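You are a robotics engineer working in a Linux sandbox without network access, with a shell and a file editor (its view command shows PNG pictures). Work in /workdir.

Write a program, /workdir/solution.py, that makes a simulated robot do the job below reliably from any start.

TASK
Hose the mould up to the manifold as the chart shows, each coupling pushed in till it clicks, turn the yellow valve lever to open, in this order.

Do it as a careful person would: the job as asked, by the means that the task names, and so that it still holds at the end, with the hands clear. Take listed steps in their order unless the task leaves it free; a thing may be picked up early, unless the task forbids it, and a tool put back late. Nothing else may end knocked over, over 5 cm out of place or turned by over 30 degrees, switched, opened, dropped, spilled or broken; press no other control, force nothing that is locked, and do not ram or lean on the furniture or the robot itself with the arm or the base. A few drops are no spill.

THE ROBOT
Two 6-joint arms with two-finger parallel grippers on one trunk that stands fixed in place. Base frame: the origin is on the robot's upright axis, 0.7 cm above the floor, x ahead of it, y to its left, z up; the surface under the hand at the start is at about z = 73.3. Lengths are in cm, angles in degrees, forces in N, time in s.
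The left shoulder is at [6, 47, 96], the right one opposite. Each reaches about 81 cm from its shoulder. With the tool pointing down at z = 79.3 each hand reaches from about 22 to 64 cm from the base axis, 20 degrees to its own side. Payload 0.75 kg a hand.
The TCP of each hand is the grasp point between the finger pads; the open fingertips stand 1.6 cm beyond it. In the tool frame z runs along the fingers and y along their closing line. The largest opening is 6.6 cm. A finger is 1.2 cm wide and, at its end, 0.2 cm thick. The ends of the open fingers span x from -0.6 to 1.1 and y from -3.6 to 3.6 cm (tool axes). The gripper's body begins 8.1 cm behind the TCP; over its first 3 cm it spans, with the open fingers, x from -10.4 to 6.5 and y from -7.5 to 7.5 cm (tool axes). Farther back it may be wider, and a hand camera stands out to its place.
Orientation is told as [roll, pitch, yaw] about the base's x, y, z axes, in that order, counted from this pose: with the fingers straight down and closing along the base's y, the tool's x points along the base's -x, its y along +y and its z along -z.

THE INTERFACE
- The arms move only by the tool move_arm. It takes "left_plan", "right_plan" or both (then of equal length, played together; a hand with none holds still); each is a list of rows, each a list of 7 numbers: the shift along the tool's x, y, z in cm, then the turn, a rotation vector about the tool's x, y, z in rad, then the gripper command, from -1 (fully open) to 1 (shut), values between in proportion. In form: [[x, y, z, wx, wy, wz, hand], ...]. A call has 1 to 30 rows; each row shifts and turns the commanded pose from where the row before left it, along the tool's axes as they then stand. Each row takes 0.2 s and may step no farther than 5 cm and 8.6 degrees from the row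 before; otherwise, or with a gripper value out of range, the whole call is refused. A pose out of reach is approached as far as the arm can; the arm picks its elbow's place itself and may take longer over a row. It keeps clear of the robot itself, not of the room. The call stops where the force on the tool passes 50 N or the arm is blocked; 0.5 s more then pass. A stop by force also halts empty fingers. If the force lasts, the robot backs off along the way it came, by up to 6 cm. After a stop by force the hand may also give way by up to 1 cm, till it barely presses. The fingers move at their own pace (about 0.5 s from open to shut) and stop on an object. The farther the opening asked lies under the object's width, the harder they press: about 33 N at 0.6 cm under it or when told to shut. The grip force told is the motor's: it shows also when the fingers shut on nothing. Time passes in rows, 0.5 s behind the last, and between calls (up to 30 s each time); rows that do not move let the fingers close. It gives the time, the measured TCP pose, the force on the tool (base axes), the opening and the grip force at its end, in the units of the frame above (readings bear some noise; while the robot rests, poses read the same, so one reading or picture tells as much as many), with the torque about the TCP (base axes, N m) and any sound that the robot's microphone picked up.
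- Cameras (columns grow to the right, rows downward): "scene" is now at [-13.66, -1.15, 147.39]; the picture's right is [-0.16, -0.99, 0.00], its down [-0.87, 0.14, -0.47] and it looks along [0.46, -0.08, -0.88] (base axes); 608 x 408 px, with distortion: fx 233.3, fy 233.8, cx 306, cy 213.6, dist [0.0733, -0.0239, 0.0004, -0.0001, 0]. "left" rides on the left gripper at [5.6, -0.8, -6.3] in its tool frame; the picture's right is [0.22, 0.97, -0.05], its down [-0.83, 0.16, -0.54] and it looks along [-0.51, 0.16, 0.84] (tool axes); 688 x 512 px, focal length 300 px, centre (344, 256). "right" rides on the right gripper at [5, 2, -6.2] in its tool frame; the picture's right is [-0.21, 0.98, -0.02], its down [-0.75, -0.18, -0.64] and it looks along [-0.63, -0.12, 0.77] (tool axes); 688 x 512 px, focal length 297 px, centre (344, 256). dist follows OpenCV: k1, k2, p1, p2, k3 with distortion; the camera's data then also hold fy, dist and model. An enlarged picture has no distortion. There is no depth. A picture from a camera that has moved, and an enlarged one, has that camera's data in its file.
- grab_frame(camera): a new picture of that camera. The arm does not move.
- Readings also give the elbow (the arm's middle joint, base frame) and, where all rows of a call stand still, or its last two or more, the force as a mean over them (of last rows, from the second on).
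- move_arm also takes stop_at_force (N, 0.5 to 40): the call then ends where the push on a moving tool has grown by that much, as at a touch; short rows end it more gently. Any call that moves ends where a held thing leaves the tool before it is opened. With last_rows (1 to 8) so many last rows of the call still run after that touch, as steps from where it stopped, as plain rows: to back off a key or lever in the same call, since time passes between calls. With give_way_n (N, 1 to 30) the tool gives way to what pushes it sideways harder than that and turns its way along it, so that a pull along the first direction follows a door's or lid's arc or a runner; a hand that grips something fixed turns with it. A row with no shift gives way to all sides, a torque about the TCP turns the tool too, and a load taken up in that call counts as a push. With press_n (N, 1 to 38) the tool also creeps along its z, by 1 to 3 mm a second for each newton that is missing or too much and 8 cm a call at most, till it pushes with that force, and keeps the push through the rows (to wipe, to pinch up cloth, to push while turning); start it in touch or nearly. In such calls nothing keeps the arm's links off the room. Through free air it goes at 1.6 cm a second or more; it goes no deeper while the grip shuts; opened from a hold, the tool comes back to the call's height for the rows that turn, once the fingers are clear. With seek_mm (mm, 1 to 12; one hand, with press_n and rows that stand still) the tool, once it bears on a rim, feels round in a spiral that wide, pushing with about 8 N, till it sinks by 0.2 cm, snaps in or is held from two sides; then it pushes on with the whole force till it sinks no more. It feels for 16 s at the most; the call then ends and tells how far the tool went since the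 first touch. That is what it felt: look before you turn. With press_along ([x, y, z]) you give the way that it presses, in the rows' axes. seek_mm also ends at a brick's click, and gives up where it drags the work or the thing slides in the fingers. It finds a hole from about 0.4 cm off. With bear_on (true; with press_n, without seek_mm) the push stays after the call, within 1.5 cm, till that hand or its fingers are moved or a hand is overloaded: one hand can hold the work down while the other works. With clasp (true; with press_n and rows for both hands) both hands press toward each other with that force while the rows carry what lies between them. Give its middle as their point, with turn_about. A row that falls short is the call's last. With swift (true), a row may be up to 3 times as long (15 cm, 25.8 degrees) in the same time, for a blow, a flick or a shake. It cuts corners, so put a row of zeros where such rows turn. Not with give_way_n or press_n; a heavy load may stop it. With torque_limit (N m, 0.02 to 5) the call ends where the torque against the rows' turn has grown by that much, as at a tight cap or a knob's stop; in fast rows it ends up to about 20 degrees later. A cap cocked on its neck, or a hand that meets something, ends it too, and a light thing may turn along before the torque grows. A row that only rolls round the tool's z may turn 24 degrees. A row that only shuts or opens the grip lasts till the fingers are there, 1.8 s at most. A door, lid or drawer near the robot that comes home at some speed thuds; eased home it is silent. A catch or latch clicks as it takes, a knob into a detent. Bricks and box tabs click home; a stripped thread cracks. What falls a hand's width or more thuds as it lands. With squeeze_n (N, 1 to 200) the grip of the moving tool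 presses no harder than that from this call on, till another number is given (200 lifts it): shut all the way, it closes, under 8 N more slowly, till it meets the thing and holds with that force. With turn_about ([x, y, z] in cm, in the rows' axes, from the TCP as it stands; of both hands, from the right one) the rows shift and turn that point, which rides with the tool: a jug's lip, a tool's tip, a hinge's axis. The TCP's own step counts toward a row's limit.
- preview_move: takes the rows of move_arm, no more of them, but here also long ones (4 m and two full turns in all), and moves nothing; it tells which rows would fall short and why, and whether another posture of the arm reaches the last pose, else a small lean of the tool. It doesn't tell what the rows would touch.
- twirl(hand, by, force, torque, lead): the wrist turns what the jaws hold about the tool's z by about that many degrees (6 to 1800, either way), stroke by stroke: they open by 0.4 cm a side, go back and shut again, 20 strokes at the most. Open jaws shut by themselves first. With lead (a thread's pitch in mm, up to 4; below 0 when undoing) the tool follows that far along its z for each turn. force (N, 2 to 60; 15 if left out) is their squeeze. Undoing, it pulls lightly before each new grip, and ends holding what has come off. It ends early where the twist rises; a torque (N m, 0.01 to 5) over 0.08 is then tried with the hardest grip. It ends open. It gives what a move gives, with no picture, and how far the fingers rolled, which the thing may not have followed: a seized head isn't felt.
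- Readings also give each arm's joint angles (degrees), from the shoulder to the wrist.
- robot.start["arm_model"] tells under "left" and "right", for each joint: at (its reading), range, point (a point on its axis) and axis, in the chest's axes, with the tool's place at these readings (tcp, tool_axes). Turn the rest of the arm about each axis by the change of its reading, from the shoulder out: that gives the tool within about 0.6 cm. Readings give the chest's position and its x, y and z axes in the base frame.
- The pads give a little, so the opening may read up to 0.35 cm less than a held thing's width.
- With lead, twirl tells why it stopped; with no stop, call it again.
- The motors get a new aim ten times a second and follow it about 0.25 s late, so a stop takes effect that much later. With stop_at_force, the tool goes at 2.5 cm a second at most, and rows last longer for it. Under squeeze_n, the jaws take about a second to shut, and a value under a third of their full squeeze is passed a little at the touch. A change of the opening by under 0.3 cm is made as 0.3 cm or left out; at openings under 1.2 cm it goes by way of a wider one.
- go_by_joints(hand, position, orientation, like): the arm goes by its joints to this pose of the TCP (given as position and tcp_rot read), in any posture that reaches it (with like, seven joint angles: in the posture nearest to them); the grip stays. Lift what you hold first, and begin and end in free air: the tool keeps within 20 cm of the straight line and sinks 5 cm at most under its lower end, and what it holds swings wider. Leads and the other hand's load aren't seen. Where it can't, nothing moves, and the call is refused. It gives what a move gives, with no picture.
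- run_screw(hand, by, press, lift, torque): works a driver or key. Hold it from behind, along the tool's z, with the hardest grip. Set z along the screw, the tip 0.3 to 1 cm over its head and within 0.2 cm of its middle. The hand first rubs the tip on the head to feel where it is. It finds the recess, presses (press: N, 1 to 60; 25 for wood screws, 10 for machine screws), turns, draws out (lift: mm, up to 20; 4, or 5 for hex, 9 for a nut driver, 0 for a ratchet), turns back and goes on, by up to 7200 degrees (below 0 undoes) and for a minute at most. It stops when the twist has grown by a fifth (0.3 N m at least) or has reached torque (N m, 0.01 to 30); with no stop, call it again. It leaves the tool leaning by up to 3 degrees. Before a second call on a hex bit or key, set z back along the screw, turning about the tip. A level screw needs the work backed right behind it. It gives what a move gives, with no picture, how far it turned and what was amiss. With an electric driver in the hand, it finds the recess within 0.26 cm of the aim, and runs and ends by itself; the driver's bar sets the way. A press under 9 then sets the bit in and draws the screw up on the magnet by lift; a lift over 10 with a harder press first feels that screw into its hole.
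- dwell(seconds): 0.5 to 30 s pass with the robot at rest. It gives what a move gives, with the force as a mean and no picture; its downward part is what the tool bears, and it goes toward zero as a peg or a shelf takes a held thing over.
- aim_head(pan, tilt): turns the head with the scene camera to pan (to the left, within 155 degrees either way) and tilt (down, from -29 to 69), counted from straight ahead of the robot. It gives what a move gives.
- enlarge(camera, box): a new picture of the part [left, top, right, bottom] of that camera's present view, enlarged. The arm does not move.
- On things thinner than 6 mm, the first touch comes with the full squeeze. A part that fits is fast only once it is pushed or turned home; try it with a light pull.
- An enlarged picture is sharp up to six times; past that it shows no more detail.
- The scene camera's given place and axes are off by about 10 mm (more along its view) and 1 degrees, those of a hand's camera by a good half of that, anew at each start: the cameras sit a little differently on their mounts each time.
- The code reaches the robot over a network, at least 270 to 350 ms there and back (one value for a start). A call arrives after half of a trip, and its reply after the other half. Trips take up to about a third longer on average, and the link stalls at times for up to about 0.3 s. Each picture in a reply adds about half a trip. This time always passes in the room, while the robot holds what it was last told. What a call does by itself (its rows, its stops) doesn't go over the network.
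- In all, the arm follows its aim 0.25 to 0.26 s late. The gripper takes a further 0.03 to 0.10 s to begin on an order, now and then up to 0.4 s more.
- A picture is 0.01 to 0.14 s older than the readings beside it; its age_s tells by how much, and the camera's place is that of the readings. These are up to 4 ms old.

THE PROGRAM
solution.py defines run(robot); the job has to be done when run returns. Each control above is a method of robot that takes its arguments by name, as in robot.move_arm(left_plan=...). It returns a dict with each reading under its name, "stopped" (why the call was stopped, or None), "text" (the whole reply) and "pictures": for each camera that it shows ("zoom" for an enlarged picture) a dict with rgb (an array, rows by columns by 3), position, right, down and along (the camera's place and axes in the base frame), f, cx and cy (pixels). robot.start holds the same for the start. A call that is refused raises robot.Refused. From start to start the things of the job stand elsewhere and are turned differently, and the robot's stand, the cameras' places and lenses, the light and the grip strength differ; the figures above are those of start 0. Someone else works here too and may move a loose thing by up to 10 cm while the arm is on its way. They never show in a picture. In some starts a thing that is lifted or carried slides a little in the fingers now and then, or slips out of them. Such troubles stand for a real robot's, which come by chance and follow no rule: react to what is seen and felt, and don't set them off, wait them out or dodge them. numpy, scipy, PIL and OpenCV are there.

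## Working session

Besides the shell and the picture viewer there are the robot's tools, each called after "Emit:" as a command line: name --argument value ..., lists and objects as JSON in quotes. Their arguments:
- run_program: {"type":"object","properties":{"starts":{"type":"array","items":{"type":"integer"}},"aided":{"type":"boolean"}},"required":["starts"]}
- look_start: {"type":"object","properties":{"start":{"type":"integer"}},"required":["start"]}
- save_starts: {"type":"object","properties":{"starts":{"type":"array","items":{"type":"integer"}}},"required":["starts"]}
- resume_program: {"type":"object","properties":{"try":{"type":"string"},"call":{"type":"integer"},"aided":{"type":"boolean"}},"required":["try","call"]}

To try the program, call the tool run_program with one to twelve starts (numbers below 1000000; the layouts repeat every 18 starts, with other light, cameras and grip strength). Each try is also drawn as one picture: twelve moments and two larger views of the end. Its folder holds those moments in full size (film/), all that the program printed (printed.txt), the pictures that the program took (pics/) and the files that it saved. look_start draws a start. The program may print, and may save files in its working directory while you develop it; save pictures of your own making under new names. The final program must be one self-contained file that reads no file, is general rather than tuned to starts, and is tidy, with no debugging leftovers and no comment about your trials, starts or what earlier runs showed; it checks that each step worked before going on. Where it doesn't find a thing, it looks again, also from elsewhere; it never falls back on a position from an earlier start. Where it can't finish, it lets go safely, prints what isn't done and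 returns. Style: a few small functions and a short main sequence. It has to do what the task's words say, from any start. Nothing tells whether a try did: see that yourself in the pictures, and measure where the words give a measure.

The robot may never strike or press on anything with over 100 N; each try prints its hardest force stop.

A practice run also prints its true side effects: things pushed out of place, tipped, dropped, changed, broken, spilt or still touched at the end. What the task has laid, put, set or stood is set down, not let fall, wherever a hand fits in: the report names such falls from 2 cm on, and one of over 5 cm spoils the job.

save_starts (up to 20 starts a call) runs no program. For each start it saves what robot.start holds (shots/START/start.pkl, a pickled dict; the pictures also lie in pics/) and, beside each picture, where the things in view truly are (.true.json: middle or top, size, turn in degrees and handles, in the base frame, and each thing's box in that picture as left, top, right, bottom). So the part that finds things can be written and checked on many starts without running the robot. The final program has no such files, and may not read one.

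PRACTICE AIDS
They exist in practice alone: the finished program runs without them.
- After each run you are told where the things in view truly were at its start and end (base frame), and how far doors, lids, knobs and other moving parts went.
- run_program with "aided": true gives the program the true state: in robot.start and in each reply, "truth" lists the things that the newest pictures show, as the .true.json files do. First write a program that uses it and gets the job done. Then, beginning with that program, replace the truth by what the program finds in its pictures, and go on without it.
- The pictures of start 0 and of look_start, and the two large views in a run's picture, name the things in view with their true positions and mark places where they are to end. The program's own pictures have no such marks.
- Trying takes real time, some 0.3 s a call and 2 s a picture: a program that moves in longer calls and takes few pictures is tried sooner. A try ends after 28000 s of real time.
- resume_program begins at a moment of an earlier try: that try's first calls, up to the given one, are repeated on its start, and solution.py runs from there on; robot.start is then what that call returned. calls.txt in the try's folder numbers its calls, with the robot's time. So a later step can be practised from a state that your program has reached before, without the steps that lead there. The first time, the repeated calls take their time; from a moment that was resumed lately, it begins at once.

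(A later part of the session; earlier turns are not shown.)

Emit:
run_program --starts '[323,324,325,326,327,328,329,331,337,338,340,341]' --aided true

```text
start 323: the program ran to its end; ended at 681 s after 370 calls; force stops 0; side effects: none; picture: runs/078_start323/film.png
truly, at the start (base frame, cm): black hose middle [24.7, 20.9, 75.0]; black coupling middle [36.3, 21.1, 75.3], turned -109.0 degrees; black coupling middle [33.1, 17.6, 75.3], turned -79.0 degrees; red hose middle [34.1, -14.0, 74.9]; red coupling middle [39.4, 2.6, 75.3], turned -55.0 degrees; red coupling middle [47.8, -19.2, 75.3], turned -55.0 degrees; blue hose middle [33.1, -40.1, 75.0]; blue coupling middle [41.1, -32.3, 75.3], turned -77.0 degrees; blue coupling middle [44.4, -38.5, 75.3], turned -52.0 degrees; yellow valve lever middle [50.5, 8.9, 84.4], turned to 0.0 degrees (shut 0.0, open 90.0)
truly, at the end (base frame, cm): black hose middle [44.3, -5.0, 77.4]; black coupling middle [54.8, -6.5, 80.0], turned -119.0 degrees; black coupling middle [52.1, -11.5, 80.0], turned -116.0 degrees; red hose middle [37.8, -1.2, 77.8]; red coupling middle [46.4, 11.2, 80.0], turned -96.0 degrees; red coupling middle [49.5, -16.5, 80.0], turned -117.0 degrees; blue hose middle [42.1, 0.7, 77.9]; blue coupling middle [45.7, 4.9, 80.0], turned -95.0 degrees; blue coupling middle [57.3, -1.6, 80.0], turned -115.0 degrees; yellow valve lever middle [54.5, 4.0, 84.4], turned to 90.0 degrees (shut 0.0, open 90.0)
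truly, parts that move: yellow valve lever turns from 0 (shut) to 90 (open) degrees: 0 at the start, 0 to 90 on the way, 90 at the end

start 324: the program ran to its end; ended at 712 s after 389 calls; force stops 0; side effects: none; picture: runs/078_start324/film.png
truly, at the start (base frame, cm): black hose middle [27.0, 6.3, 73.8]; black coupling middle [27.7, 19.2, 74.2], turned -30.0 degrees; black coupling middle [40.2, 8.1, 74.2], turned -58.0 degrees; red hose middle [38.8, -10.9, 73.8]; red coupling middle [49.1, -1.0, 74.2], turned -99.0 degrees; red coupling middle [51.2, -21.7, 74.2], turned -90.0 degrees; blue hose middle [31.8, -35.5, 73.8]; blue coupling middle [41.2, -27.9, 74.2], turned -93.0 degrees; blue coupling middle [43.5, -43.6, 74.2], turned -97.0 degrees; yellow valve lever middle [54.1, 10.2, 83.3], turned to 0.0 degrees (shut 0.0, open 90.0); steel mould middle [63.0, -14.8, 78.6], turned -66.0 degrees
truly, at the end (base frame, cm): black hose middle [45.7, -22.7, 77.0]; black coupling middle [53.8, -15.8, 78.8], turned -67.0 degrees; black coupling middle [56.1, -21.0, 78.9], turned -66.0 degrees; red hose middle [48.6, -8.6, 79.4]; red coupling middle [49.5, 11.6, 78.9], turned -82.0 degrees; red coupling middle [58.4, -26.0, 78.9], turned -67.0 degrees; blue hose middle [40.9, -5.3, 77.8]; blue coupling middle [51.5, -10.7, 78.9], turned 115.0 degrees; blue coupling middle [50.2, 5.3, 78.9], turned -84.0 degrees; yellow valve lever middle [59.0, 6.1, 83.3], turned to 90.0 degrees (shut 0.0, open 90.0)
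truly, parts that move: yellow valve lever turns from 0 (shut) to 90 (open) degrees: 0 at the start, 0 to 90 on the way, 90 at the end

start 325: the program ran to its end; ended at 713 s after 402 calls; force stops 0; side effects: none; picture: runs/078_start325/film.png
truly, at the start (base frame, cm): black hose middle [37.2, 20.5, 73.8]; black coupling middle [48.2, 25.3, 74.1], turned -89.0 degrees; black coupling middle [46.9, 16.0, 74.1], turned -84.0 degrees; red hose middle [32.4, -0.3, 73.7]; red coupling middle [44.9, 10.4, 74.1], turned -99.0 degrees; red coupling middle [39.9, -17.9, 74.1], turned -126.0 degrees; blue hose middle [35.2, -17.3, 74.0]; blue coupling middle [43.8, -24.2, 74.1], turned -171.0 degrees; blue coupling middle [33.7, -30.7, 74.1], turned -160.0 degrees; yellow valve lever middle [55.3, 10.6, 83.2], turned to 0.0 degrees (shut 0.0, open 90.0); steel mould middle [60.8, -14.6, 78.5], turned -90.0 degrees
truly, at the end (base frame, cm): black hose middle [41.8, -14.7, 76.8]; black coupling middle [52.0, -11.8, 78.8], turned -90.0 degrees; black coupling middle [51.9, -17.5, 78.8], turned -90.0 degrees; red hose middle [43.5, -5.6, 78.3]; red coupling middle [51.0, 12.3, 78.8], turned -87.0 degrees; red coupling middle [52.1, -23.0, 78.8], turned -90.0 degrees; blue hose middle [40.9, -0.5, 76.7]; blue coupling middle [51.1, 6.0, 78.8], turned -88.0 degrees; blue coupling middle [51.8, -6.3, 78.8], turned -88.0 degrees; yellow valve lever middle [60.0, 6.3, 83.2], turned to 90.0 degrees (shut 0.0, open 90.0)
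truly, parts that move: yellow valve lever turns from 0 (shut) to 90 (open) degrees: 0 at the start, 0 to 90 on the way, 90 at the end

start 326: the program ran to its end; ended at 1126 s after 600 calls; force stops 0; side effects: none; picture: runs/078_start326/film.png
truly, at the start (base frame, cm): black hose middle [36.5, 12.2, 75.1]; black coupling middle [43.0, 22.6, 75.4], turned -57.0 degrees; black coupling middle [48.3, 11.3, 75.4], turned -68.0 degrees; red hose middle [25.0, -6.8, 75.0]; red coupling middle [39.3, 5.3, 75.4], turned -79.0 degrees; red coupling middle [31.5, -22.8, 75.4], turned -115.0 degrees; blue hose middle [32.4, -47.2, 75.1]; blue coupling middle [35.7, -35.3, 75.4], turned -54.0 degrees; blue coupling middle [45.1, -45.2, 75.4], turned -46.0 degrees; yellow valve lever middle [53.0, 0.2, 84.5], turned to 0.0 degrees (shut 0.0, open 90.0); steel mould middle [59.0, -26.0, 79.8], turned -99.0 degrees
truly, at the end (base frame, cm): black hose middle [40.3, -23.3, 77.8]; black coupling middle [50.7, -21.8, 80.1], turned -100.0 degrees; black coupling middle [49.8, -27.4, 80.1], turned -98.0 degrees; red hose middle [40.8, -14.8, 78.6]; red coupling middle [48.8, 2.3, 80.1], turned -92.0 degrees; red coupling middle [49.0, -32.9, 80.1], turned -101.0 degrees; blue hose middle [39.4, -10.1, 78.7]; blue coupling middle [48.4, -4.0, 80.1], turned -94.0 degrees; blue coupling middle [51.6, -16.3, 80.1], turned -99.0 degrees; yellow valve lever middle [57.2, -4.5, 84.5], turned to 90.0 degrees (shut 0.0, open 90.0); red tape gun middle [45.2, 74.7, 77.4], turned 2.0 degrees
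truly, parts that move: yellow valve lever turns from 0 (shut) to 90 (open) degrees: 0 at the start, 0 to 90 on the way, 90 at the end
Port 2: the black coupling is not where it was seen.
Port 2: the black coupling is not where it was seen.
Port 1: port 1 is not where it was seen.
Port 1: port 1 is not where it was seen.
Port 1: port 1 is not where it was seen.
Port 1: port 1 is not where it was seen.
Port 1: port 1 is not where it was seen.

start 327: the program ran to its end; ended at 713 s after 408 calls; force stops 0; side effects: none; picture: runs/078_start327/film.png
truly, at the start (base frame, cm): black hose middle [28.5, 33.7, 73.7]; black coupling middle [36.6, 26.2, 74.1], turned -155.0 degrees; black coupling middle [31.7, 23.6, 74.1], turned -138.0 degrees; red hose middle [25.4, -1.5, 73.7]; red coupling middle [33.8, 7.4, 74.1], turned -102.0 degrees; red coupling middle [38.5, -4.8, 74.1], turned -52.0 degrees; blue hose middle [26.9, -23.5, 73.7]; blue coupling middle [35.9, -23.3, 74.1], turned -130.0 degrees; blue coupling middle [38.1, -28.4, 74.1], turned -88.0 degrees; yellow valve lever middle [51.6, 15.5, 83.2], turned to 0.0 degrees (shut 0.0, open 90.0); steel mould middle [57.0, -9.2, 78.5], turned -79.0 degrees
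truly, at the end (base frame, cm): black hose middle [38.5, -13.3, 76.6]; black coupling middle [47.8, -8.2, 78.8], turned -80.0 degrees; black coupling middle [48.9, -13.8, 78.7], turned -78.0 degrees; red hose middle [42.0, -0.9, 78.9]; red coupling middle [47.5, 17.8, 78.8], turned -94.0 degrees; red coupling middle [50.0, -19.1, 78.8], turned -81.0 degrees; blue hose middle [36.5, 4.2, 76.7]; blue coupling middle [46.8, 11.5, 78.8], turned -96.0 degrees; blue coupling middle [46.7, -2.8, 78.8], turned -78.0 degrees; yellow valve lever middle [55.6, 10.5, 83.2], turned to 90.0 degrees (shut 0.0, open 90.0)
truly, parts that move: yellow valve lever turns from 0 (shut) to 90 (open) degrees: 0 at the start, 0 to 90 on the way, 90 at the end

start 328: the program ran to its end; ended at 615 s after 336 calls; force stops 0; side effects: none; picture: runs/078_start328/film.png
truly, at the start (base frame, cm): black hose middle [31.3, 11.1, 74.6]; black coupling middle [42.5, 17.0, 74.9], turned -88.0 degrees; black coupling middle [40.1, 2.1, 74.9], turned -109.0 degrees; red hose middle [30.8, -18.4, 74.5]; red coupling middle [41.4, -5.1, 74.9], turned -71.0 degrees; red coupling middle [42.2, -25.7, 74.9], turned -67.0 degrees; blue hose middle [27.8, -25.3, 74.8]; blue coupling middle [40.3, -20.1, 74.9], turned -97.0 degrees; blue coupling middle [35.9, -35.5, 74.9], turned -109.0 degrees; yellow valve lever middle [52.6, 3.2, 84.0], turned to 0.0 degrees (shut 0.0, open 90.0); steel mould middle [56.8, -22.1, 79.3], turned -77.0 degrees
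truly, at the end (base frame, cm): black hose middle [38.3, -26.6, 78.0]; black coupling middle [47.6, -21.4, 79.6], turned -77.0 degrees; black coupling middle [48.9, -26.8, 79.6], turned -76.0 degrees; red hose middle [42.1, -14.5, 80.2]; red coupling middle [48.2, 4.7, 79.6], turned -83.0 degrees; red coupling middle [50.2, -32.2, 79.7], turned -79.0 degrees; blue hose middle [37.6, -11.3, 79.7]; blue coupling middle [46.3, -15.9, 79.6], turned 104.0 degrees; blue coupling middle [48.7, -1.6, 79.6], turned -85.0 degrees; yellow valve lever middle [57.4, -0.9, 84.0], turned to 90.0 degrees (shut 0.0, open 90.0); red tape gun middle [35.1, 76.1, 76.9], turned 9.0 degrees
truly, parts that move: yellow valve lever turns from 0 (shut) to 90 (open) degrees: 0 at the start, 0 to 90 on the way, 90 at the end

start 329: the program ran to its end; ended at 655 s after 363 calls; force stops 0; side effects: none; picture: runs/078_start329/film.png
truly, at the start (base frame, cm): black hose middle [31.5, 29.1, 74.6]; black coupling middle [43.8, 31.3, 74.9], turned -108.0 degrees; black coupling middle [37.5, 17.9, 74.9], turned -124.0 degrees; red hose middle [26.5, -11.0, 74.5]; red coupling middle [34.6, 4.1, 74.9], turned -66.0 degrees; red coupling middle [40.1, -19.9, 74.9], turned -80.0 degrees; blue hose middle [33.3, -27.2, 75.0]; blue coupling middle [43.9, -26.3, 75.0], turned -124.0 degrees; blue coupling middle [43.1, -34.5, 74.9], turned -96.0 degrees; yellow valve lever middle [46.5, 6.8, 84.0], turned to 0.0 degrees (shut 0.0, open 90.0); steel mould middle [62.3, -11.4, 79.3], turned -55.0 degrees
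truly, at the end (base frame, cm): black hose middle [46.7, -22.4, 77.7]; black coupling middle [53.5, -14.2, 79.6], turned -55.0 degrees; black coupling middle [56.6, -18.9, 79.6], turned -55.0 degrees; red hose middle [45.1, -9.6, 80.0]; red coupling middle [42.0, 8.6, 79.6], turned -87.0 degrees; red coupling middle [59.8, -23.3, 79.6], turned -57.0 degrees; blue hose middle [37.2, -7.9, 77.3]; blue coupling middle [50.3, -9.6, 79.6], turned 125.0 degrees; blue coupling middle [42.2, 2.2, 79.6], turned -88.0 degrees; yellow valve lever middle [51.0, 2.4, 84.0], turned to 90.0 degrees (shut 0.0, open 90.0); red tape gun middle [33.8, 80.7, 76.9], turned 5.0 degrees
truly, parts that move: yellow valve lever turns from 0 (shut) to 90 (open) degrees: 0 at the start, 0 to 90 on the way, 90 at the end

start 331: the program ran to its end; ended at 605 s after 343 calls; force stops 0; side effects: none; picture: runs/078_start331/film.png
truly, at the start (base frame, cm): black hose middle [46.6, 13.5, 74.1]; black coupling middle [57.2, 16.6, 74.4], turned -103.0 degrees; black coupling middle [56.5, 7.3, 74.4], turned -97.0 degrees; red hose middle [27.1, -22.9, 74.0]; red coupling middle [32.0, -7.8, 74.4], turned -62.0 degrees; red coupling middle [42.3, -27.3, 74.4], turned -62.0 degrees; blue hose middle [25.0, -36.4, 74.2]; blue coupling middle [27.0, -23.3, 74.5], turned -43.0 degrees; blue coupling middle [39.2, -36.1, 74.4], turned -63.0 degrees; yellow valve lever middle [51.7, 0.0, 83.5], turned to 0.0 degrees (shut 0.0, open 90.0); red tape gun middle [37.7, 73.6, 76.4], turned 6.0 degrees; brown carton right wall middle [34.8, 94.3, 74.0], turned to 2.0 degrees (shut 90.0, open 0.0); brown carton right top flap middle [43.3, 94.6, 74.0], turned to -0.0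 degrees (shut 90.0, open 0.0); brown carton right bottom flap middle [26.3, 94.1, 74.0], turned to -0.0 degrees (shut 90.0, open 0.0); steel mould middle [64.6, -20.8, 78.8], turned -52.0 degrees; brown carton back wall middle [34.7, 97.3, 74.6], turned to 178.0 degrees (shut 90.0, open 0.0)
truly, at the end (base frame, cm): black hose middle [49.6, -32.3, 77.5]; black coupling middle [59.4, -28.5, 79.1], turned -51.0 degrees; black coupling middle [56.0, -24.0, 79.1], turned 127.0 degrees; red hose middle [50.2, -17.4, 79.7]; red coupling middle [47.4, 1.8, 79.2], turned -86.0 degrees; red coupling middle [62.9, -32.8, 79.1], turned -53.0 degrees; blue hose middle [40.7, -15.3, 77.5]; blue coupling middle [47.5, -4.6, 79.1], turned -88.0 degrees; blue coupling middle [52.5, -19.6, 79.1], turned -52.0 degrees; yellow valve lever middle [56.3, -4.3, 83.5], turned to 90.0 degrees (shut 0.0, open 90.0); red tape gun middle [37.7, 73.6, 76.4], turned 6.0 degrees
truly, parts that move: yellow valve lever turns from 0 (shut) to 90 (open) degrees: 0 at the start, 0 to 90 on the way, 90 at the end; brown carton right wall turns from 90 (shut) to 0 (open) degrees: 2 at the start, 2 to 2 on the way, 2 at the end; brown carton right top flap turns from 90 (shut) to 0 (open) degrees: -0 at the start, -0 to -0 on the way, -0 at the end; brown carton right bottom flap turns from 90 (shut) to 0 (open) degrees: -0 at the start, -0 to -0 on the way, -0 at the end; brown carton back wall turns from 90 (shut) to 0 (open) degrees: 178 at the start, 178 to 178 on the way, 178 at the end

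start 337: the program ran to its end; ended at 795 s after 423 calls; force stops 0; side effects: none; picture: runs/078_start337/film.png
truly, at the start (base frame, cm): black hose middle [30.4, 10.6, 74.3]; black coupling middle [40.0, 17.3, 74.7], turned -79.0 degrees; black coupling middle [41.4, 7.6, 74.7], turned -79.0 degrees; red hose middle [25.6, -14.3, 74.3]; red coupling middle [37.5, -7.0, 74.7], turned -113.0 degrees; red coupling middle [35.9, -26.6, 74.7], turned -98.0 degrees; blue hose middle [25.2, -39.5, 74.3]; blue coupling middle [38.5, -36.4, 74.7], turned -101.0 degrees; blue coupling middle [32.8, -46.2, 74.7], turned -87.0 degrees; yellow valve lever middle [50.2, -0.1, 83.7], turned to 0.0 degrees (shut 0.0, open 90.0); steel mould middle [51.8, -23.7, 79.1], turned -63.0 degrees
truly, at the end (base frame, cm): black hose middle [34.8, -32.4, 78.0]; black coupling middle [42.7, -25.2, 79.3], turned -64.0 degrees; black coupling middle [45.2, -30.2, 79.3], turned -62.0 degrees; red hose middle [40.6, -17.6, 80.5]; red coupling middle [45.9, 1.9, 79.4], turned -89.0 degrees; red coupling middle [47.6, -35.2, 79.4], turned -65.0 degrees; blue hose middle [39.7, -18.2, 80.4]; blue coupling middle [40.1, -20.2, 79.3], turned 117.0 degrees; blue coupling middle [45.8, -4.5, 79.4], turned -89.0 degrees; yellow valve lever middle [54.6, -4.6, 83.7], turned to 90.0 degrees (shut 0.0, open 90.0); red tape gun middle [39.5, 74.1, 76.7], turned 4.0 degrees
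truly, parts that move: yellow valve lever turns from 0 (shut) to 90 (open) degrees: 0 at the start, 0 to 90 on the way, 90 at the end
Port 4: the right arm was stopped.

start 338: the program ran to its end; ended at 760 s after 425 calls; force stops 0; side effects: none; picture: runs/078_start338/film.png
truly, at the start (base frame, cm): black hose middle [24.6, 27.1, 74.4]; black coupling middle [37.1, 24.9, 74.7], turned -122.0 degrees; black coupling middle [28.1, 16.3, 74.7], turned -131.0 degrees; red hose middle [29.8, 0.3, 74.3]; red coupling middle [38.8, 15.4, 74.7], turned -62.0 degrees; red coupling middle [41.5, -6.0, 74.7], turned -57.0 degrees; blue hose middle [28.1, -35.2, 74.4]; blue coupling middle [39.0, -34.7, 74.7], turned -127.0 degrees; blue coupling middle [36.7, -44.7, 74.7], turned -109.0 degrees; yellow valve lever middle [49.3, 8.0, 83.8], turned to 0.0 degrees (shut 0.0, open 90.0); steel mould middle [55.0, -17.0, 79.1], turned -103.0 degrees
truly, at the end (base frame, cm): black hose middle [36.8, -12.4, 76.9]; black coupling middle [47.0, -12.3, 79.4], turned -104.0 degrees; black coupling middle [45.7, -17.8, 79.4], turned -103.0 degrees; red hose middle [35.8, -5.7, 78.4]; red coupling middle [45.1, 10.1, 79.4], turned -91.0 degrees; red coupling middle [44.5, -23.2, 79.5], turned -103.0 degrees; blue hose middle [36.2, -1.6, 76.9]; blue coupling middle [44.9, 3.7, 79.4], turned -92.0 degrees; blue coupling middle [48.3, -6.9, 79.4], turned -102.0 degrees; yellow valve lever middle [53.7, 3.4, 83.8], turned to 90.0 degrees (shut 0.0, open 90.0)
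truly, parts that move: yellow valve lever turns from 0 (shut) to 90 (open) degrees: 0 at the start, 0 to 90 on the way, 90 at the end
Port 4: the red coupling was not gripped.

start 340: the program ran to its end; ended at 677 s after 370 calls; force stops 0; side effects: none; picture: runs/078_start340/film.png
truly, at the start (base frame, cm): black hose middle [27.9, 10.0, 75.0]; black coupling middle [38.0, 16.2, 75.3], turned -81.0 degrees; black coupling middle [38.2, 7.1, 75.3], turned -75.0 degrees; red hose middle [31.1, -14.2, 74.9]; red coupling middle [39.3, -0.7, 75.3], turned -75.0 degrees; red coupling middle [44.9, -22.0, 75.3], turned -75.0 degrees; blue hose middle [31.3, -39.3, 75.0]; blue coupling middle [35.9, -27.6, 75.3], turned -53.0 degrees; blue coupling middle [41.1, -35.3, 75.3], turned -27.0 degrees; yellow valve lever middle [49.9, 4.7, 84.4], turned to 0.0 degrees (shut 0.0, open 90.0); steel mould middle [58.3, -20.1, 79.7], turned -105.0 degrees
truly, at the end (base frame, cm): black hose middle [39.8, -15.0, 78.2]; black coupling middle [50.5, -15.0, 80.0], turned -106.0 degrees; black coupling middle [48.9, -20.4, 80.0], turned -104.0 degrees; red hose middle [36.9, -9.3, 78.6]; red coupling middle [45.5, 6.2, 80.0], turned -85.0 degrees; red coupling middle [47.6, -25.9, 80.0], turned -105.0 degrees; blue hose middle [38.9, -6.2, 77.6]; blue coupling middle [46.0, -0.2, 80.0], turned -85.0 degrees; blue coupling middle [52.0, -9.7, 80.0], turned -105.0 degrees; yellow valve lever middle [54.8, 0.6, 84.4], turned to 90.0 degrees (shut 0.0, open 90.0); red tape gun middle [31.5, 77.3, 77.3], turned 10.0 degrees
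truly, parts that move: yellow valve lever turns from 0 (shut) to 90 (open) degrees: 0 at the start, 0 to 90 on the way, 90 at the end

start 341: the program ran to its end; ended at 647 s after 358 calls; force stops 0; side effects: none; picture: runs/078_start341/film.png
truly, at the start (base frame, cm): black hose middle [24.6, 20.8, 75.0]; black coupling middle [36.5, 21.1, 75.3], turned -106.0 degrees; black coupling middle [32.8, 17.6, 75.3], turned -77.0 degrees; red hose middle [34.1, -14.0, 74.9]; red coupling middle [39.3, 2.7, 75.3], turned -54.0 degrees; red coupling middle [47.8, -19.2, 75.3], turned -54.0 degrees; blue hose middle [33.1, -40.1, 75.0]; blue coupling middle [41.1, -32.3, 75.3], turned -76.0 degrees; blue coupling middle [44.4, -38.5, 75.3], turned -52.0 degrees; yellow valve lever middle [50.5, 8.9, 84.4], turned to 0.0 degrees (shut 0.0, open 90.0); steel mould middle [61.3, -13.1, 79.7], turned -118.0 degrees
truly, at the end (base frame, cm): black hose middle [44.2, -5.2, 77.4]; black coupling middle [54.7, -6.5, 80.0], turned -119.0 degrees; black coupling middle [52.1, -11.5, 80.0], turned -116.0 degrees; red hose middle [37.8, -1.2, 77.6]; red coupling middle [46.3, 11.2, 80.0], turned -95.0 degrees; red coupling middle [49.5, -16.5, 80.0], turned -117.0 degrees; blue hose middle [42.0, 0.6, 77.9]; blue coupling middle [45.7, 4.9, 80.0], turned -95.0 degrees; blue coupling middle [57.3, -1.6, 80.0], turned -115.0 degrees; yellow valve lever middle [54.5, 4.0, 84.4], turned to 90.0 degrees (shut 0.0, open 90.0)
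truly, parts that move: yellow valve lever turns from 0 (shut) to 90 (open) degrees: 0 at the start, 0 to 90 on the way, 90 at the end
```

```bash
cd /workdir && ls && ls runs | tail -20 && cat final.sh && wc -l src/*
```

```text
ba0.py
ba1.py
ba2.py
ba3.py
ba3b.py
ba3c.py
ba4.py
base.py
build.sh
cal.py
cl.py
dev.py
devwrap.py
e1.py
e10.py
e2.py
e3.py
e4.py
e5.py
e6.py
e7.py
e8.py
e9.py
final.sh
fl.py
idk.py
jl.py
jl2.py
kin.py
m1.py
m10.py
m2.py
m3.py
m4.py
m5.py
m6.py
m7.py
m8.py
m9.py
mont.py
ns.py
pics
plot.py
pv.py
runs
shots
solution.py
src
st.py
start0
su.py
sub.py
sv.py
t1.py
t10.py
t11.py
t12.py
t13.py
t14.py
t15.py
t16.py
t17.py
t18.py
t19.py
t2.py
t20.py
t21.py
t22.py
t23.py
t24.py
t25.py
t26.py
t27.py
t28.py
t29.py
t3.py
t30.py
t31.py
t32.py
t33.py
t34.py
t35.py
t36.py
t37.py
t38.py
t39.py
t4.py
t40.py
t41.py
t42.py
t43.py
t44.py
t45.py
t46.py
t47.py
t48.py
t49.py
t5.py
t50.py
t51.py
t52.py
t53.py
t54.py
t55.py
t56.py
t57.py
t58.py
t59.py
t6.py
t7.py
t70.py
t71.py
t72.py
t73.py
t74.py
t75.py
t76.py
t77.py
t8.py
t9.py
tab.py
tmp
073_start134
074_start137
074_start141
075_start137
076_start132
076_start136
076_start141
077_start134
078_start323
078_start324
078_start325
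078_start326
078_start327
078_start328
078_start329
078_start331
078_start337
078_start338
078_start340
078_start341
#!/bin/bash
cat src/[a-z]_*.py | grep -v '#DEV' > solution.py
python -c "import ast;ast.parse(open('solution.py').read())"; awk 'length>100{print FILENAME": "FNR": long"}' solution.py; wc -l solution.py
   87 src/a_geom.py
  151 src/b_view.py
  118 src/c_models.py
  157 src/d_find.py
  184 src/e_arm.py
  153 src/f_bench.py
  253 src/g_plan.py
  446 src/h_work.py
   15 src/z_main.py
 1564 total
```

```bash
cd /workdir && cat src/h_work.py src/z_main.py
```

```text
# ---------------------------------------------------------------- finding the couplings

def head_views(bench):
    middle = np.mean([place(bench.port(name), (-10, 0, -PORT_HEIGHT)) for name in PORTS], axis=0)
    right, left = (45, -32, middle[2]), (45, 28, middle[2])
    for point, width in (middle, 66), (right, 62), (left, 62), (middle, 40):
        yield bench.look(point, width)


def hand_views(bench):
    for x, y in product((32, 44), (-10, 10, -30, 30)):
        arm = bench.arms[y < 0]
        arm.jaws = OPEN
        with suppress(Stopped):
            arm.move(frame((x, y, bench.top() + 22), pitch=20), rest=2)
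        view = arm.look()
        arm.go_home()
        yield view


def loose_ends(bench, colour, views):
    """The couplings of that hose that are not plugged in."""
    ports = [name for name in bench.chart[colour] if name in bench.plugged]
    known = [place(bench.port(name), (-COLLAR, 0, 0)) for name in ports]
    ends = []
    for view in views:
        for end in find_couplings(view, colour, bench.top() + SLEEVE_RADIUS, 1):
            ray = unit(end[:3, 3] - view.pose[:3, 3])
            if all(norm(np.cross(ray, point - end[:3, 3])) > 1.7 for point in known):
                known.append(end[:3, 3])
                ends.append(end)
        if len(known) >= 2:
            break
    note('ends', colour, *ends, *truths(colour))  #DEV
    return ends[:2 - len(ports)]


def inspect(bench):
    """See where the blocks stand and what is in their ports. Gives the unlatched couplings."""
    unlatched = {}
    for block, pose in bench.blocks.items():
        view = bench.look(place(pose, (-1, 0, 0)), 30)
        seen, hits = fit(view, pose, SHAPES[block].outline, 0.6, (0.5, 0.5, 0.2, 0.1, 0.1, 1))
        note('block', block, inv(pose) @ seen, hits.mean())  #DEV
        if hits.mean() < 0.17:
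            moved = find_block_anywhere(bench, bench.look(pose[:3, 3], 70), block)
            bench.blocks[block] = pose if moved is None else raised(moved, (pose - moved)[2, 3])
            continue
        for name in (name for name in PORTS if PORTS[name][0] == block):
            port = seen @ inv(pose) @ bench.port(name)
            bare = fit(view, port, ring(0), 0.1, [0.01] * 6)[1].mean() > 0.5
            view.hide(place(port, (0.5, 0, 0) + grid((0.8, 0.8), (0.7, 0.7), (0.6, 0.6))))
            guesses = [port @ frame((-COLLAR - out, 0, 0)) for out in (0, 0.6)]
            score, end = fit_coupling(view, bench.colour(name), guesses, 0.3,
                                      (1, 0.2, 0.03, 0.1, 1, 3))
            note('in', name, score, inv(port) @ end @ frame((TIP, 0, 0)))  #DEV
            if bare or (score >= 0.3 and (inv(port) @ end)[0, 3] < -COLLAR - 0.35):
                if name in bench.plugged: note('LOST', name)  #DEV
                bench.plugged.discard(name)
            if score >= 0.38 and name not in bench.plugged:
                unlatched[name] = bench.port(name) @ inv(port) @ end
    return unlatched


def trace_hoses(bench):
    """Points along each hose, which sinks from the ports that hold it toward the bench."""
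    def hanging(pixels, free):
        height = np.interp(free, [2, 18], [PORT_HEIGHT, 2.5 * len(anchors) - 2])
        return view.on_level(pixels, bench.top() + height[:, None])

    view = bench.look((40, bench.blocks["manifold"][1, 3] - 13, bench.top()), 100)
    for name, boxes in SOLIDS.items():
        for low, high in boxes:
            corners = list(product(*zip(np.subtract(low, 0.7), np.add(high, 0.7))))
            view.hide(place(bench.blocks[name], corners))
    wide = int(2.5 * view.scale(BENCH_MIDDLE))
    for colour in bench.chart:
        mask = (look_map(view, colour, 0.8) > 0.55) & (view.hidden == 0)
        mask &= ~ndimage.binary_opening(mask, np.ones((wide, wide)))
        pixels, anchors = np.argwhere(mask)[:, ::-1], bench.anchors(colour)
        points = view.on_level(pixels, bench.top() + 0.5)
        for _ in range(2 * len(anchors)):
            points = hanging(pixels, distance(points, anchors))
        start = anchors[0] if anchors else (30, 0, bench.top())
        points = middle_line(points, start, bridge=5 if colour == "black" else 9)
        if len(anchors) == 1:
            along = SPACING * np.arange(len(points)) - 3
            points = hanging(view.project(points), np.maximum(along, distance(points, anchors)))
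        note('hose', colour, len(points))  #DEV
        if len(anchors) == 2:
            points = np.r_[np.linspace(anchors[0], points[0], 8), points,
                           np.linspace(points[-1], anchors[1], 8)]
            points = np.linspace(points, points[::-1], 8)[:4].reshape(-1, 3)
        bench.hoses[colour] = points


def guesses_around(view, colour, end):
    """Where a coupling that the head camera saw at `end` may lie in a hand's view."""
    for step in sorted(grid((0.7, 0.7), (0.6, 0.6), (0, 1)), key=norm):
        yield end @ frame(step)
    for lift in (0, 1.8, 3.6):
        for pose in find_couplings(view, colour, end[2, 3] + lift, 4):
            if norm(pose[:3, 3] - end[:3, 3]) < 5 and pose[:3, 0] @ end[:3, 0] > 0.7:
                yield pose


def refit(view, colour, guesses, reach, slack):
    score, pose = fit_coupling(view, colour, guesses, reach, slack)
    note('refit', score)  #DEV
    if score < 0.3:
        raise Failed(f"the {colour} coupling is not where it was seen")
    return pose


# ---------------------------------------------------------------- picking up and laying down

def withdraw(bench, arm):
    """Let go, draw the fingers off and take the hand away; open wider where they stick."""
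    joints = arm.angles()
    for width in (4, 5, OPEN, OPEN):
        joints[1] -= SLACK[1]
        with suppress(Stopped):
            if arm.jaws < width:
                arm.grip(width)
        with suppress(Stopped):
            clear = arm.pose_at(joints) @ frame((0, 0, 3))
            arm.move(arm.pose_at(joints), clear, step=0.8, rest=0)
            arm.move(raised(clear, max(0, bench.top() + 22 - clear[2, 3])), step=2, rest=0)
            return arm.go_home()
    raise Failed(f"the {arm.side} hand is caught")


def clear_hands(bench):
    for arm in bench.arms:
        if arm.aim is not arm.home:
            withdraw(bench, arm)


def hover(bench, arm, pose, width):
    arm.jaws, arm.lead, arm.sounds = width, np.zeros(6), []
    arm.move(raised(pose, max(0, bench.top() + 20 - pose[2, 3])), pose, rest=2)


def pick(bench, arm, colour, end, grip, slack=(1.5, 1.5, 1.5, 0.1, 10, 10)):
    """Take a coupling by its sleeve, looking again at each stage of the way down."""
    def above(height, along=0):
        lift = max(0, bench.top() + SLEEVE_RADIUS - 0.2 - end[2, 3])
        level = raised(pointing(end[:3, 3], end[:3, 0]), lift)
        aside = sidestep(bench, colour, level)
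        return level @ frame((along, aside, 0)) @ inv(grip) @ frame((0, 0, height))

    hover(bench, arm, above(9, -1.5), 5)
    view = arm.look()
    end = refit(view, colour, guesses_around(view, colour, end), 0.5, slack)
    for height in (5.5, 2.8):
        note('pick', end)  #DEV
        arm.ease(above(height), learn=1)
        end = refit(arm.look(), colour, [end], 0.7, slack)
    arm.grip(STRADDLE)
    for attempt in range(5):
        miss = arm.ease(above(0), learn=0.5)
        note('down', end, miss, arm['wrist_force'])  #DEV
        if np.all(abs(miss[:3]) < np.add((0.4, 0.5, 0.4), 0.07 * attempt)):
            arm.grip(0)
            break
        resistance = norm(arm["wrist_force"])
        arm.ease(above(1.5 if resistance < 15 else 2.8))
        if resistance > 30:
            break
    note('opening', arm['opening'])  #DEV
    if not 1.4 < arm["opening"] < 1.9:
        raise Failed(f"the {colour} coupling was not gripped")


def carry(bench, arm, colour, goal):
    arm.move(*route(bench, arm, colour, goal), goal, step=2, rest=2)
    if arm["opening"] < 1.4:
        raise Failed("the coupling slipped out of the fingers")


def lay_down(bench, arm, colour, spot, grip):
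    goal = raised(spot, max(0, bench.top() + SLEEVE_RADIUS - spot[2, 3])) @ inv(grip)
    carry(bench, arm, colour, raised(goal, 4))
    arm.lead = np.zeros(6)
    arm.ease(raised(goal, 2), learn=1)
    arm.ease(raised(goal, 0.7))
    note('laid', inv(goal) @ arm.pose(), arm['wrist_force'])  #DEV


# ---------------------------------------------------------------- plugging in

def sight(bench, arm, name, grip, reach):
    """Measure the held coupling and its port in one picture. Gives the grip."""
    block = PORTS[name][0]
    held = arm.pose() @ frame(grip[:3, 3] * (1, 0, 1), pitch=np.degrees(-np.arcsin(grip[2, 0])))
    view = arm.look(place(held, (1.5, 0, 0)), 12)
    guesses = (held @ frame((x, 0, z), pitch=pitch)
               for pitch, z, x in product((0, -12, 12), (0, -0.4, 0.4), (0, -0.6, 0.6)))
    held = refit(view, bench.colour(name), guesses, reach, (1.5, 0.1, 1.5, 0.1, 10, 1))
    pose, hits = fit(view, bench.blocks[block], SHAPES[block].outline, reach,
                     (reach, reach, reach, 0.3, 0.3, 0.3))
    note('sight', inv(arm.pose()) @ held, pose, hits.sum())  #DEV
    if hits.sum() >= 20:
        bench.blocks[block] = pose
    elif reach > 0.5 and hits.sum() < 10:
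        raise Failed(f"port {name} is not where it was seen")
    return inv(arm.pose()) @ held


def tip_in(bench, arm, name, grip):
    """The place of the held coupling's tip in its port's frame."""
    return place(inv(bench.port(name)) @ arm.pose() @ grip, (TIP, 0, 0))


def run_up(bench, arm, name, roll, grip, depth, learn=0.0):
    """Run the tip to that depth, from so far back that all joints slide on the way."""
    start, mouth, goal = (at_port(bench, name, roll, grip, x)
                          for x in (-lane(bench, name)[0], 0, depth))
    slack = SLACK * np.sign(arm.joints(mouth) - arm.joints(start))
    arm.move(arm.pose_at(arm.joints(start @ twist(arm.lead)) - slack), step=1.2, rest=0)
    arm.ease(start, goal, learn=learn)
    note('run', depth, inv(bench.port(name)) @ arm.pose() @ grip @ frame((TIP, 0, 0)), arm['wrist_force'])  #DEV


def run_in(bench, arm, name, roll, grip, drift):
    """Run the tip into the bore, aiming against its drift, and nudge it. Tells if it went in.

    The arm is stiff only outward from its shoulder: across that, a deep run slides off.
    """
    port = bench.port(name)
    outward = unit((port[:3, 3] - arm.shoulder) * FLAT) @ port[:3, 0]
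    drifted = grip @ frame(place(frame(roll=-roll), drift))
    run_up(bench, arm, name, roll, drifted, np.clip(1.8 * outward ** 2, 0.2, 0.9))
    if norm(tip_in(bench, arm, name, grip)[1:]) < 0.25:
        arm.press(arm.pose(), port[:3, 3], 5 * port[:3, 0])
    depth, *aside = tip_in(bench, arm, name, grip)
    note('nudge', depth, *aside)  #DEV
    return depth > 0.33 + 0.4 * norm(aside)


def enter(bench, arm, name, grip):
    """Rehearse the run-up till it is true, then run the tip into the bore. Gives the grip."""
    roll = best_roll(bench, arm, grip, name)[1]
    carry(bench, arm, bench.colour(name),
          at_port(bench, name, roll, grip, -lane(bench, name)[0], 0.5 * arm.mount[1, 3]))
    grip = sight(bench, arm, name, grip, 0.6)
    arm.lead, drift = np.zeros(6), np.zeros(3)
    for attempt in range(14):
        if comfort(bench, arm, at_port(bench, name, roll, grip, 0)) < -0.2:
            raise Failed("the coupling has slid in the fingers")
        run_up(bench, arm, name, roll, grip, -0.6 if attempt else -1, max(1 / (1 + attempt), 0.4))
        grip = sight(bench, arm, name, grip, 0.25)
        if attempt and norm(tip_in(bench, arm, name, grip)[1:]) < 0.22:
            if run_in(bench, arm, name, roll, grip, drift):
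                return grip
            drift = np.clip(tip_in(bench, arm, name, grip) * (0, 0.4, 0.3), -0.14, 0.14)
    raise Failed(f"the coupling does not go into port {name}")


def push_home(bench, arm, name, grip):
    """Push along the bore, ever harder and then with a wiggle, till it clicks; ease off.

    A coupling that has only been drawn back within its latch goes home without a new click.
    """
    port = bench.port(name)
    start, entered = inv(port) @ arm.pose(), tip_in(bench, arm, name, grip)[0]
    for force, wiggle in zip(range(8, 73, 4), [0] * 6 + [1.5, -1.5] * 6):
        advance = frame((tip_in(bench, arm, name, grip)[0] - entered, 0, 0), wiggle)
        with suppress(Stopped):
            arm.press(port @ advance @ start, port[:3, 3], force * port[:3, 0])
        note('push', force, inv(port) @ arm.pose() @ grip @ frame((TIP, 0, 0)), arm['wrist_force'])  #DEV
        tip = tip_in(bench, arm, name, grip)
        astray = norm(tip - (1.1, 0, 0)) > 1 or (force >= 20 and tip[0] < min(0.68, entered + 0.3))
        if "snap" in arm.sounds or astray or arm.reply["stopped"] or norm(arm["wrist_force"]) > 45:
            break
    with suppress(Stopped):
        arm.move(arm.pose(), step=1)
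    if "snap" in arm.sounds:
        bench.clicks[name] = force
    elif force <= bench.clicks.get(name, np.inf):
        raise Failed(f"the coupling did not click in port {name}")
    bench.plugged.add(name)


def plug(bench, name, end):
    """Bring a loose end to its port; lay it back where that fails."""
    _, arm, grip = best_way(bench, plugging_ways(bench, name), end)
    bench.clicks.pop(name, None)
    pick(bench, arm, bench.colour(name), end, grip)
    try:
        grip = enter(bench, arm, name, grip)
        push_home(bench, arm, name, grip)
    except Failed:
        back = max(0, tip_in(bench, arm, name, grip)[0] + 1.4)
        with suppress(Stopped):
            arm.move(arm.pose() @ grip @ frame((-back, 0, 0)) @ inv(grip), step=0.6)
        if arm["opening"] > 0.5 and tip_in(bench, arm, name, grip)[0] < 0:
            lay_down(bench, arm, bench.colour(name), end, grip)
        raise


def push_again(bench, name, end):
    """Take a new grip on a coupling that sticks in its port unlatched."""
    _, arm, grip = max(plugging_ways(bench, name), key=itemgetter(0))
    grip = grip @ frame(roll=-best_roll(bench, arm, grip, name)[1])
    pick(bench, arm, bench.colour(name), end, grip, slack=(0.5, 0.5, 0.3, 0.1, 0.5, 0.5))
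    push_home(bench, arm, name, grip)


def shift(bench, name, end):
    """Move the end that is meant for that port to a better spot on the bench."""
    (_, arm, grip), spot = free_spot(bench, name, end)
    note('SHIFT', bench.colour(name), name, arm.side, grip, end, spot)  #DEV
    pick(bench, arm, bench.colour(name), end, grip)
    lay_down(bench, arm, bench.colour(name), spot, grip)


def tug(bench, name, end):
    """Draw an end that the fingers can't get at into the open, by its hose."""
    (_, arm, grip), hold, goal = best_tug(bench, bench.colour(name), end[:3, 3])
    note('SHIFT', bench.colour(name), 'TUG', arm.side, grip, end, hold, goal)  #DEV
    bench.tugged.append(goal[:3, 3])
    hover(bench, arm, hold @ inv(grip) @ frame((0, 0, 9)), 4)
    arm.feel(hold @ inv(grip) @ frame((0, 0, 4)), learn=1)
    arm.feel(hold @ inv(grip))
    arm.grip(0)
    note('opening', arm['opening'])  #DEV
    for pose in raised(hold, 1.5), raised(goal, 1.2):
        arm.feel(pose @ inv(grip))


def bystander(bench, name):
    """The port of a half-plugged hose whose free end is about to be covered, else this port."""
    return next((other for other in PORTS
                 if other not in bench.plugged and bench.anchors(bench.colour(other))
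                 and room_later(bench, other, bench.hoses[bench.colour(other)][-1]) < 1), name)


def next_step(bench, name, past):
    """The step that leads on toward that port after these past ones, with its port and end."""
    def drawbacks(end):
        return (best_way(bench, carrying_ways(bench), end).comfort < 0.05,
                room_at(bench, colour, end[:3, 3], above=1.5) < 1.3 - 0.5 * past.count(tug),
                best_way(bench, ways, end).comfort < 0.05,
                norm(end[:3, 3] - place(bench.port(port), (-12, 0, 0))))

    trace_hoses(bench)
    port = name if len(past) > 2 or bench.anchors(bench.colour(name)) else bystander(bench, name)
    colour, ways = bench.colour(port), plugging_ways(bench, port)
    ends = (loose_ends(bench, colour, head_views(bench))
            or loose_ends(bench, colour, hand_views(bench) if len(past) % 4 == 2 else []))
    if not ends:
        return tug, port, frame(bench.hoses[colour][-1])
    end = sorted(ends, key=drawbacks)[past.count(Failed) // 3 % len(ends)]
    unreachable, covered, too_far, _ = drawbacks(end)
    way = best_way(bench, ways, end)  #DEV
    note('PLAN', colour, port, way.arm and way.arm.side, way.comfort, way.grip, drawbacks(end))  #DEV
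    if unreachable or covered or past[-2:] == [Failed] * 2:
        return tug, port, end
    return shift if too_far or port != name else plug, port, end


def hose_up(bench, patience=8):
    """Look, take a step toward the first empty port, and so on; come back to a stubborn one."""
    past = {name: [] for name in plugging_order(bench) if servable(bench, name)}
    while True:
        snapshot(bench)  #DEV
        unlatched = inspect(bench)
        waiting = [name for name in past if name not in bench.plugged]
        name = min(waiting, key=lambda name: len(past[name]) // patience, default=None)
        if name is None or len(past[name]) == 2 * patience:
            break
        step, port, end = push_again, name, unlatched.get(name)
        try:
            if end is None:
                step, port, end = next_step(bench, name, past[name])
            step(bench, port, end)
        except Failed as why:
            print(f"Port {port}: {why}.")
            note('FAILED', str(why)[:60])  #DEV
            step = tug if step is tug else Failed
        past[name].append(step)
        clear_hands(bench)
    if len(bench.plugged) < len(PORTS):
        raise Failed("the valve has to stay shut while a port is empty")


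# ---------------------------------------------------------------- the valve

PIVOT = frame((2.7, -3.2, 4.7))  # of the lever, on the manifold; open, the lever points along x
FINGERTIP = np.array([0, 0, -1.4])


def lever_angle(bench):
    """How far the lever is from open."""
    pivot = bench.blocks["manifold"] @ PIVOT
    view = bench.look(pivot[:3, 3], 30)
    spots = [(point, "brass", 1 / 9) for point in (5, 0, 0) + grid((1.5, 1.5), (0.5, 0.5), (0, 1))]
    maps = {"brass": look_map(view, "brass", 0.3 * view.scale(pivot[:3, 3]))}
    score, lever = search(view, spots, maps, pivot[None, :3, 3], heading(pivot) + np.arange(-9, 99))
    note('lever', score, heading(inv(pivot) @ lever))  #DEV
    if score < 0.6:
        raise Failed("the lever was not found")
    return heading(inv(pivot) @ lever)


def push_lever(bench, arm, angle, firm):
    """Lead the shut fingers round behind the lever to its stop, pushing harder where they lag."""
    def behind(angle):
        tip = place(pivot @ frame(yaw=angle), (6.3, 0, -0.9))
        return frame(tip, 0, -42, heading(pointing(tip, tip - arm.shoulder))) @ frame(-FINGERTIP)

    pivot = bench.blocks["manifold"] @ PIVOT
    arm.jaws, arm.lead, force = 0, np.zeros(6), 0
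    angle += 18
    arm.move(raised(behind(angle + 25), 10), raised(behind(angle + 25), 1.5), rest=0)
    arm.ease(raised(behind(angle + 10), 1), learn=1)
    arm.ease(behind(angle), learn=0.5)
    for _ in range(60):
        stride = np.clip(angle / 2 - 3, 2, 5)
        goal, onward = behind(angle - stride), -(pivot @ frame(yaw=angle))[:3, 1]
        arm.press(goal, place(goal, FINGERTIP), force * onward, step=0.2)
        tip = place(inv(pivot) @ arm.pose(), FINGERTIP)
        gain = angle - heading(pointing(tip, tip))
        note('turn', angle - gain, force, norm(tip[:2]), tip[2], arm['wrist_force'])  #DEV
        angle, force = angle - gain, max(force + 0.7 * stride - gain, 0)
        at_stop = angle < 3 or norm(arm["wrist_force"]) > (firm if angle < 10 else 47)
        if at_stop or force > 50 or norm(tip) > 8.5:
            break
    arm.ease(behind(angle + 15))


def open_valve(bench):
    arm = bench.arms[0]
    for attempt in range(8):
        angle = lever_angle(bench)
        if angle < (1.5 if attempt < 4 else 3.5):
            return
        with suppress(Stopped):
            push_lever(bench, arm, angle, 38 if angle > 10 else 43)
        with suppress(Stopped):
            arm.move(arm.pose() @ frame((0, 0, 4)), step=1)
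        withdraw(bench, arm)
    raise Failed("the lever does not turn")


# ---------------------------------------------------------------- the job

def run(robot):
    bench = Bench(robot)
    try:
        survey(bench)
        hose_up(bench)
        open_valve(bench)
    except (Failed, robot.Refused) as why:
        with suppress(Failed, robot.Refused):
            clear_hands(bench)
        undone = [f"port {name}" for name in PORTS if name not in bench.plugged] + ["the valve"]
        print(f"Stopped: {why}. Not done: {', '.join(undone)}.")
```

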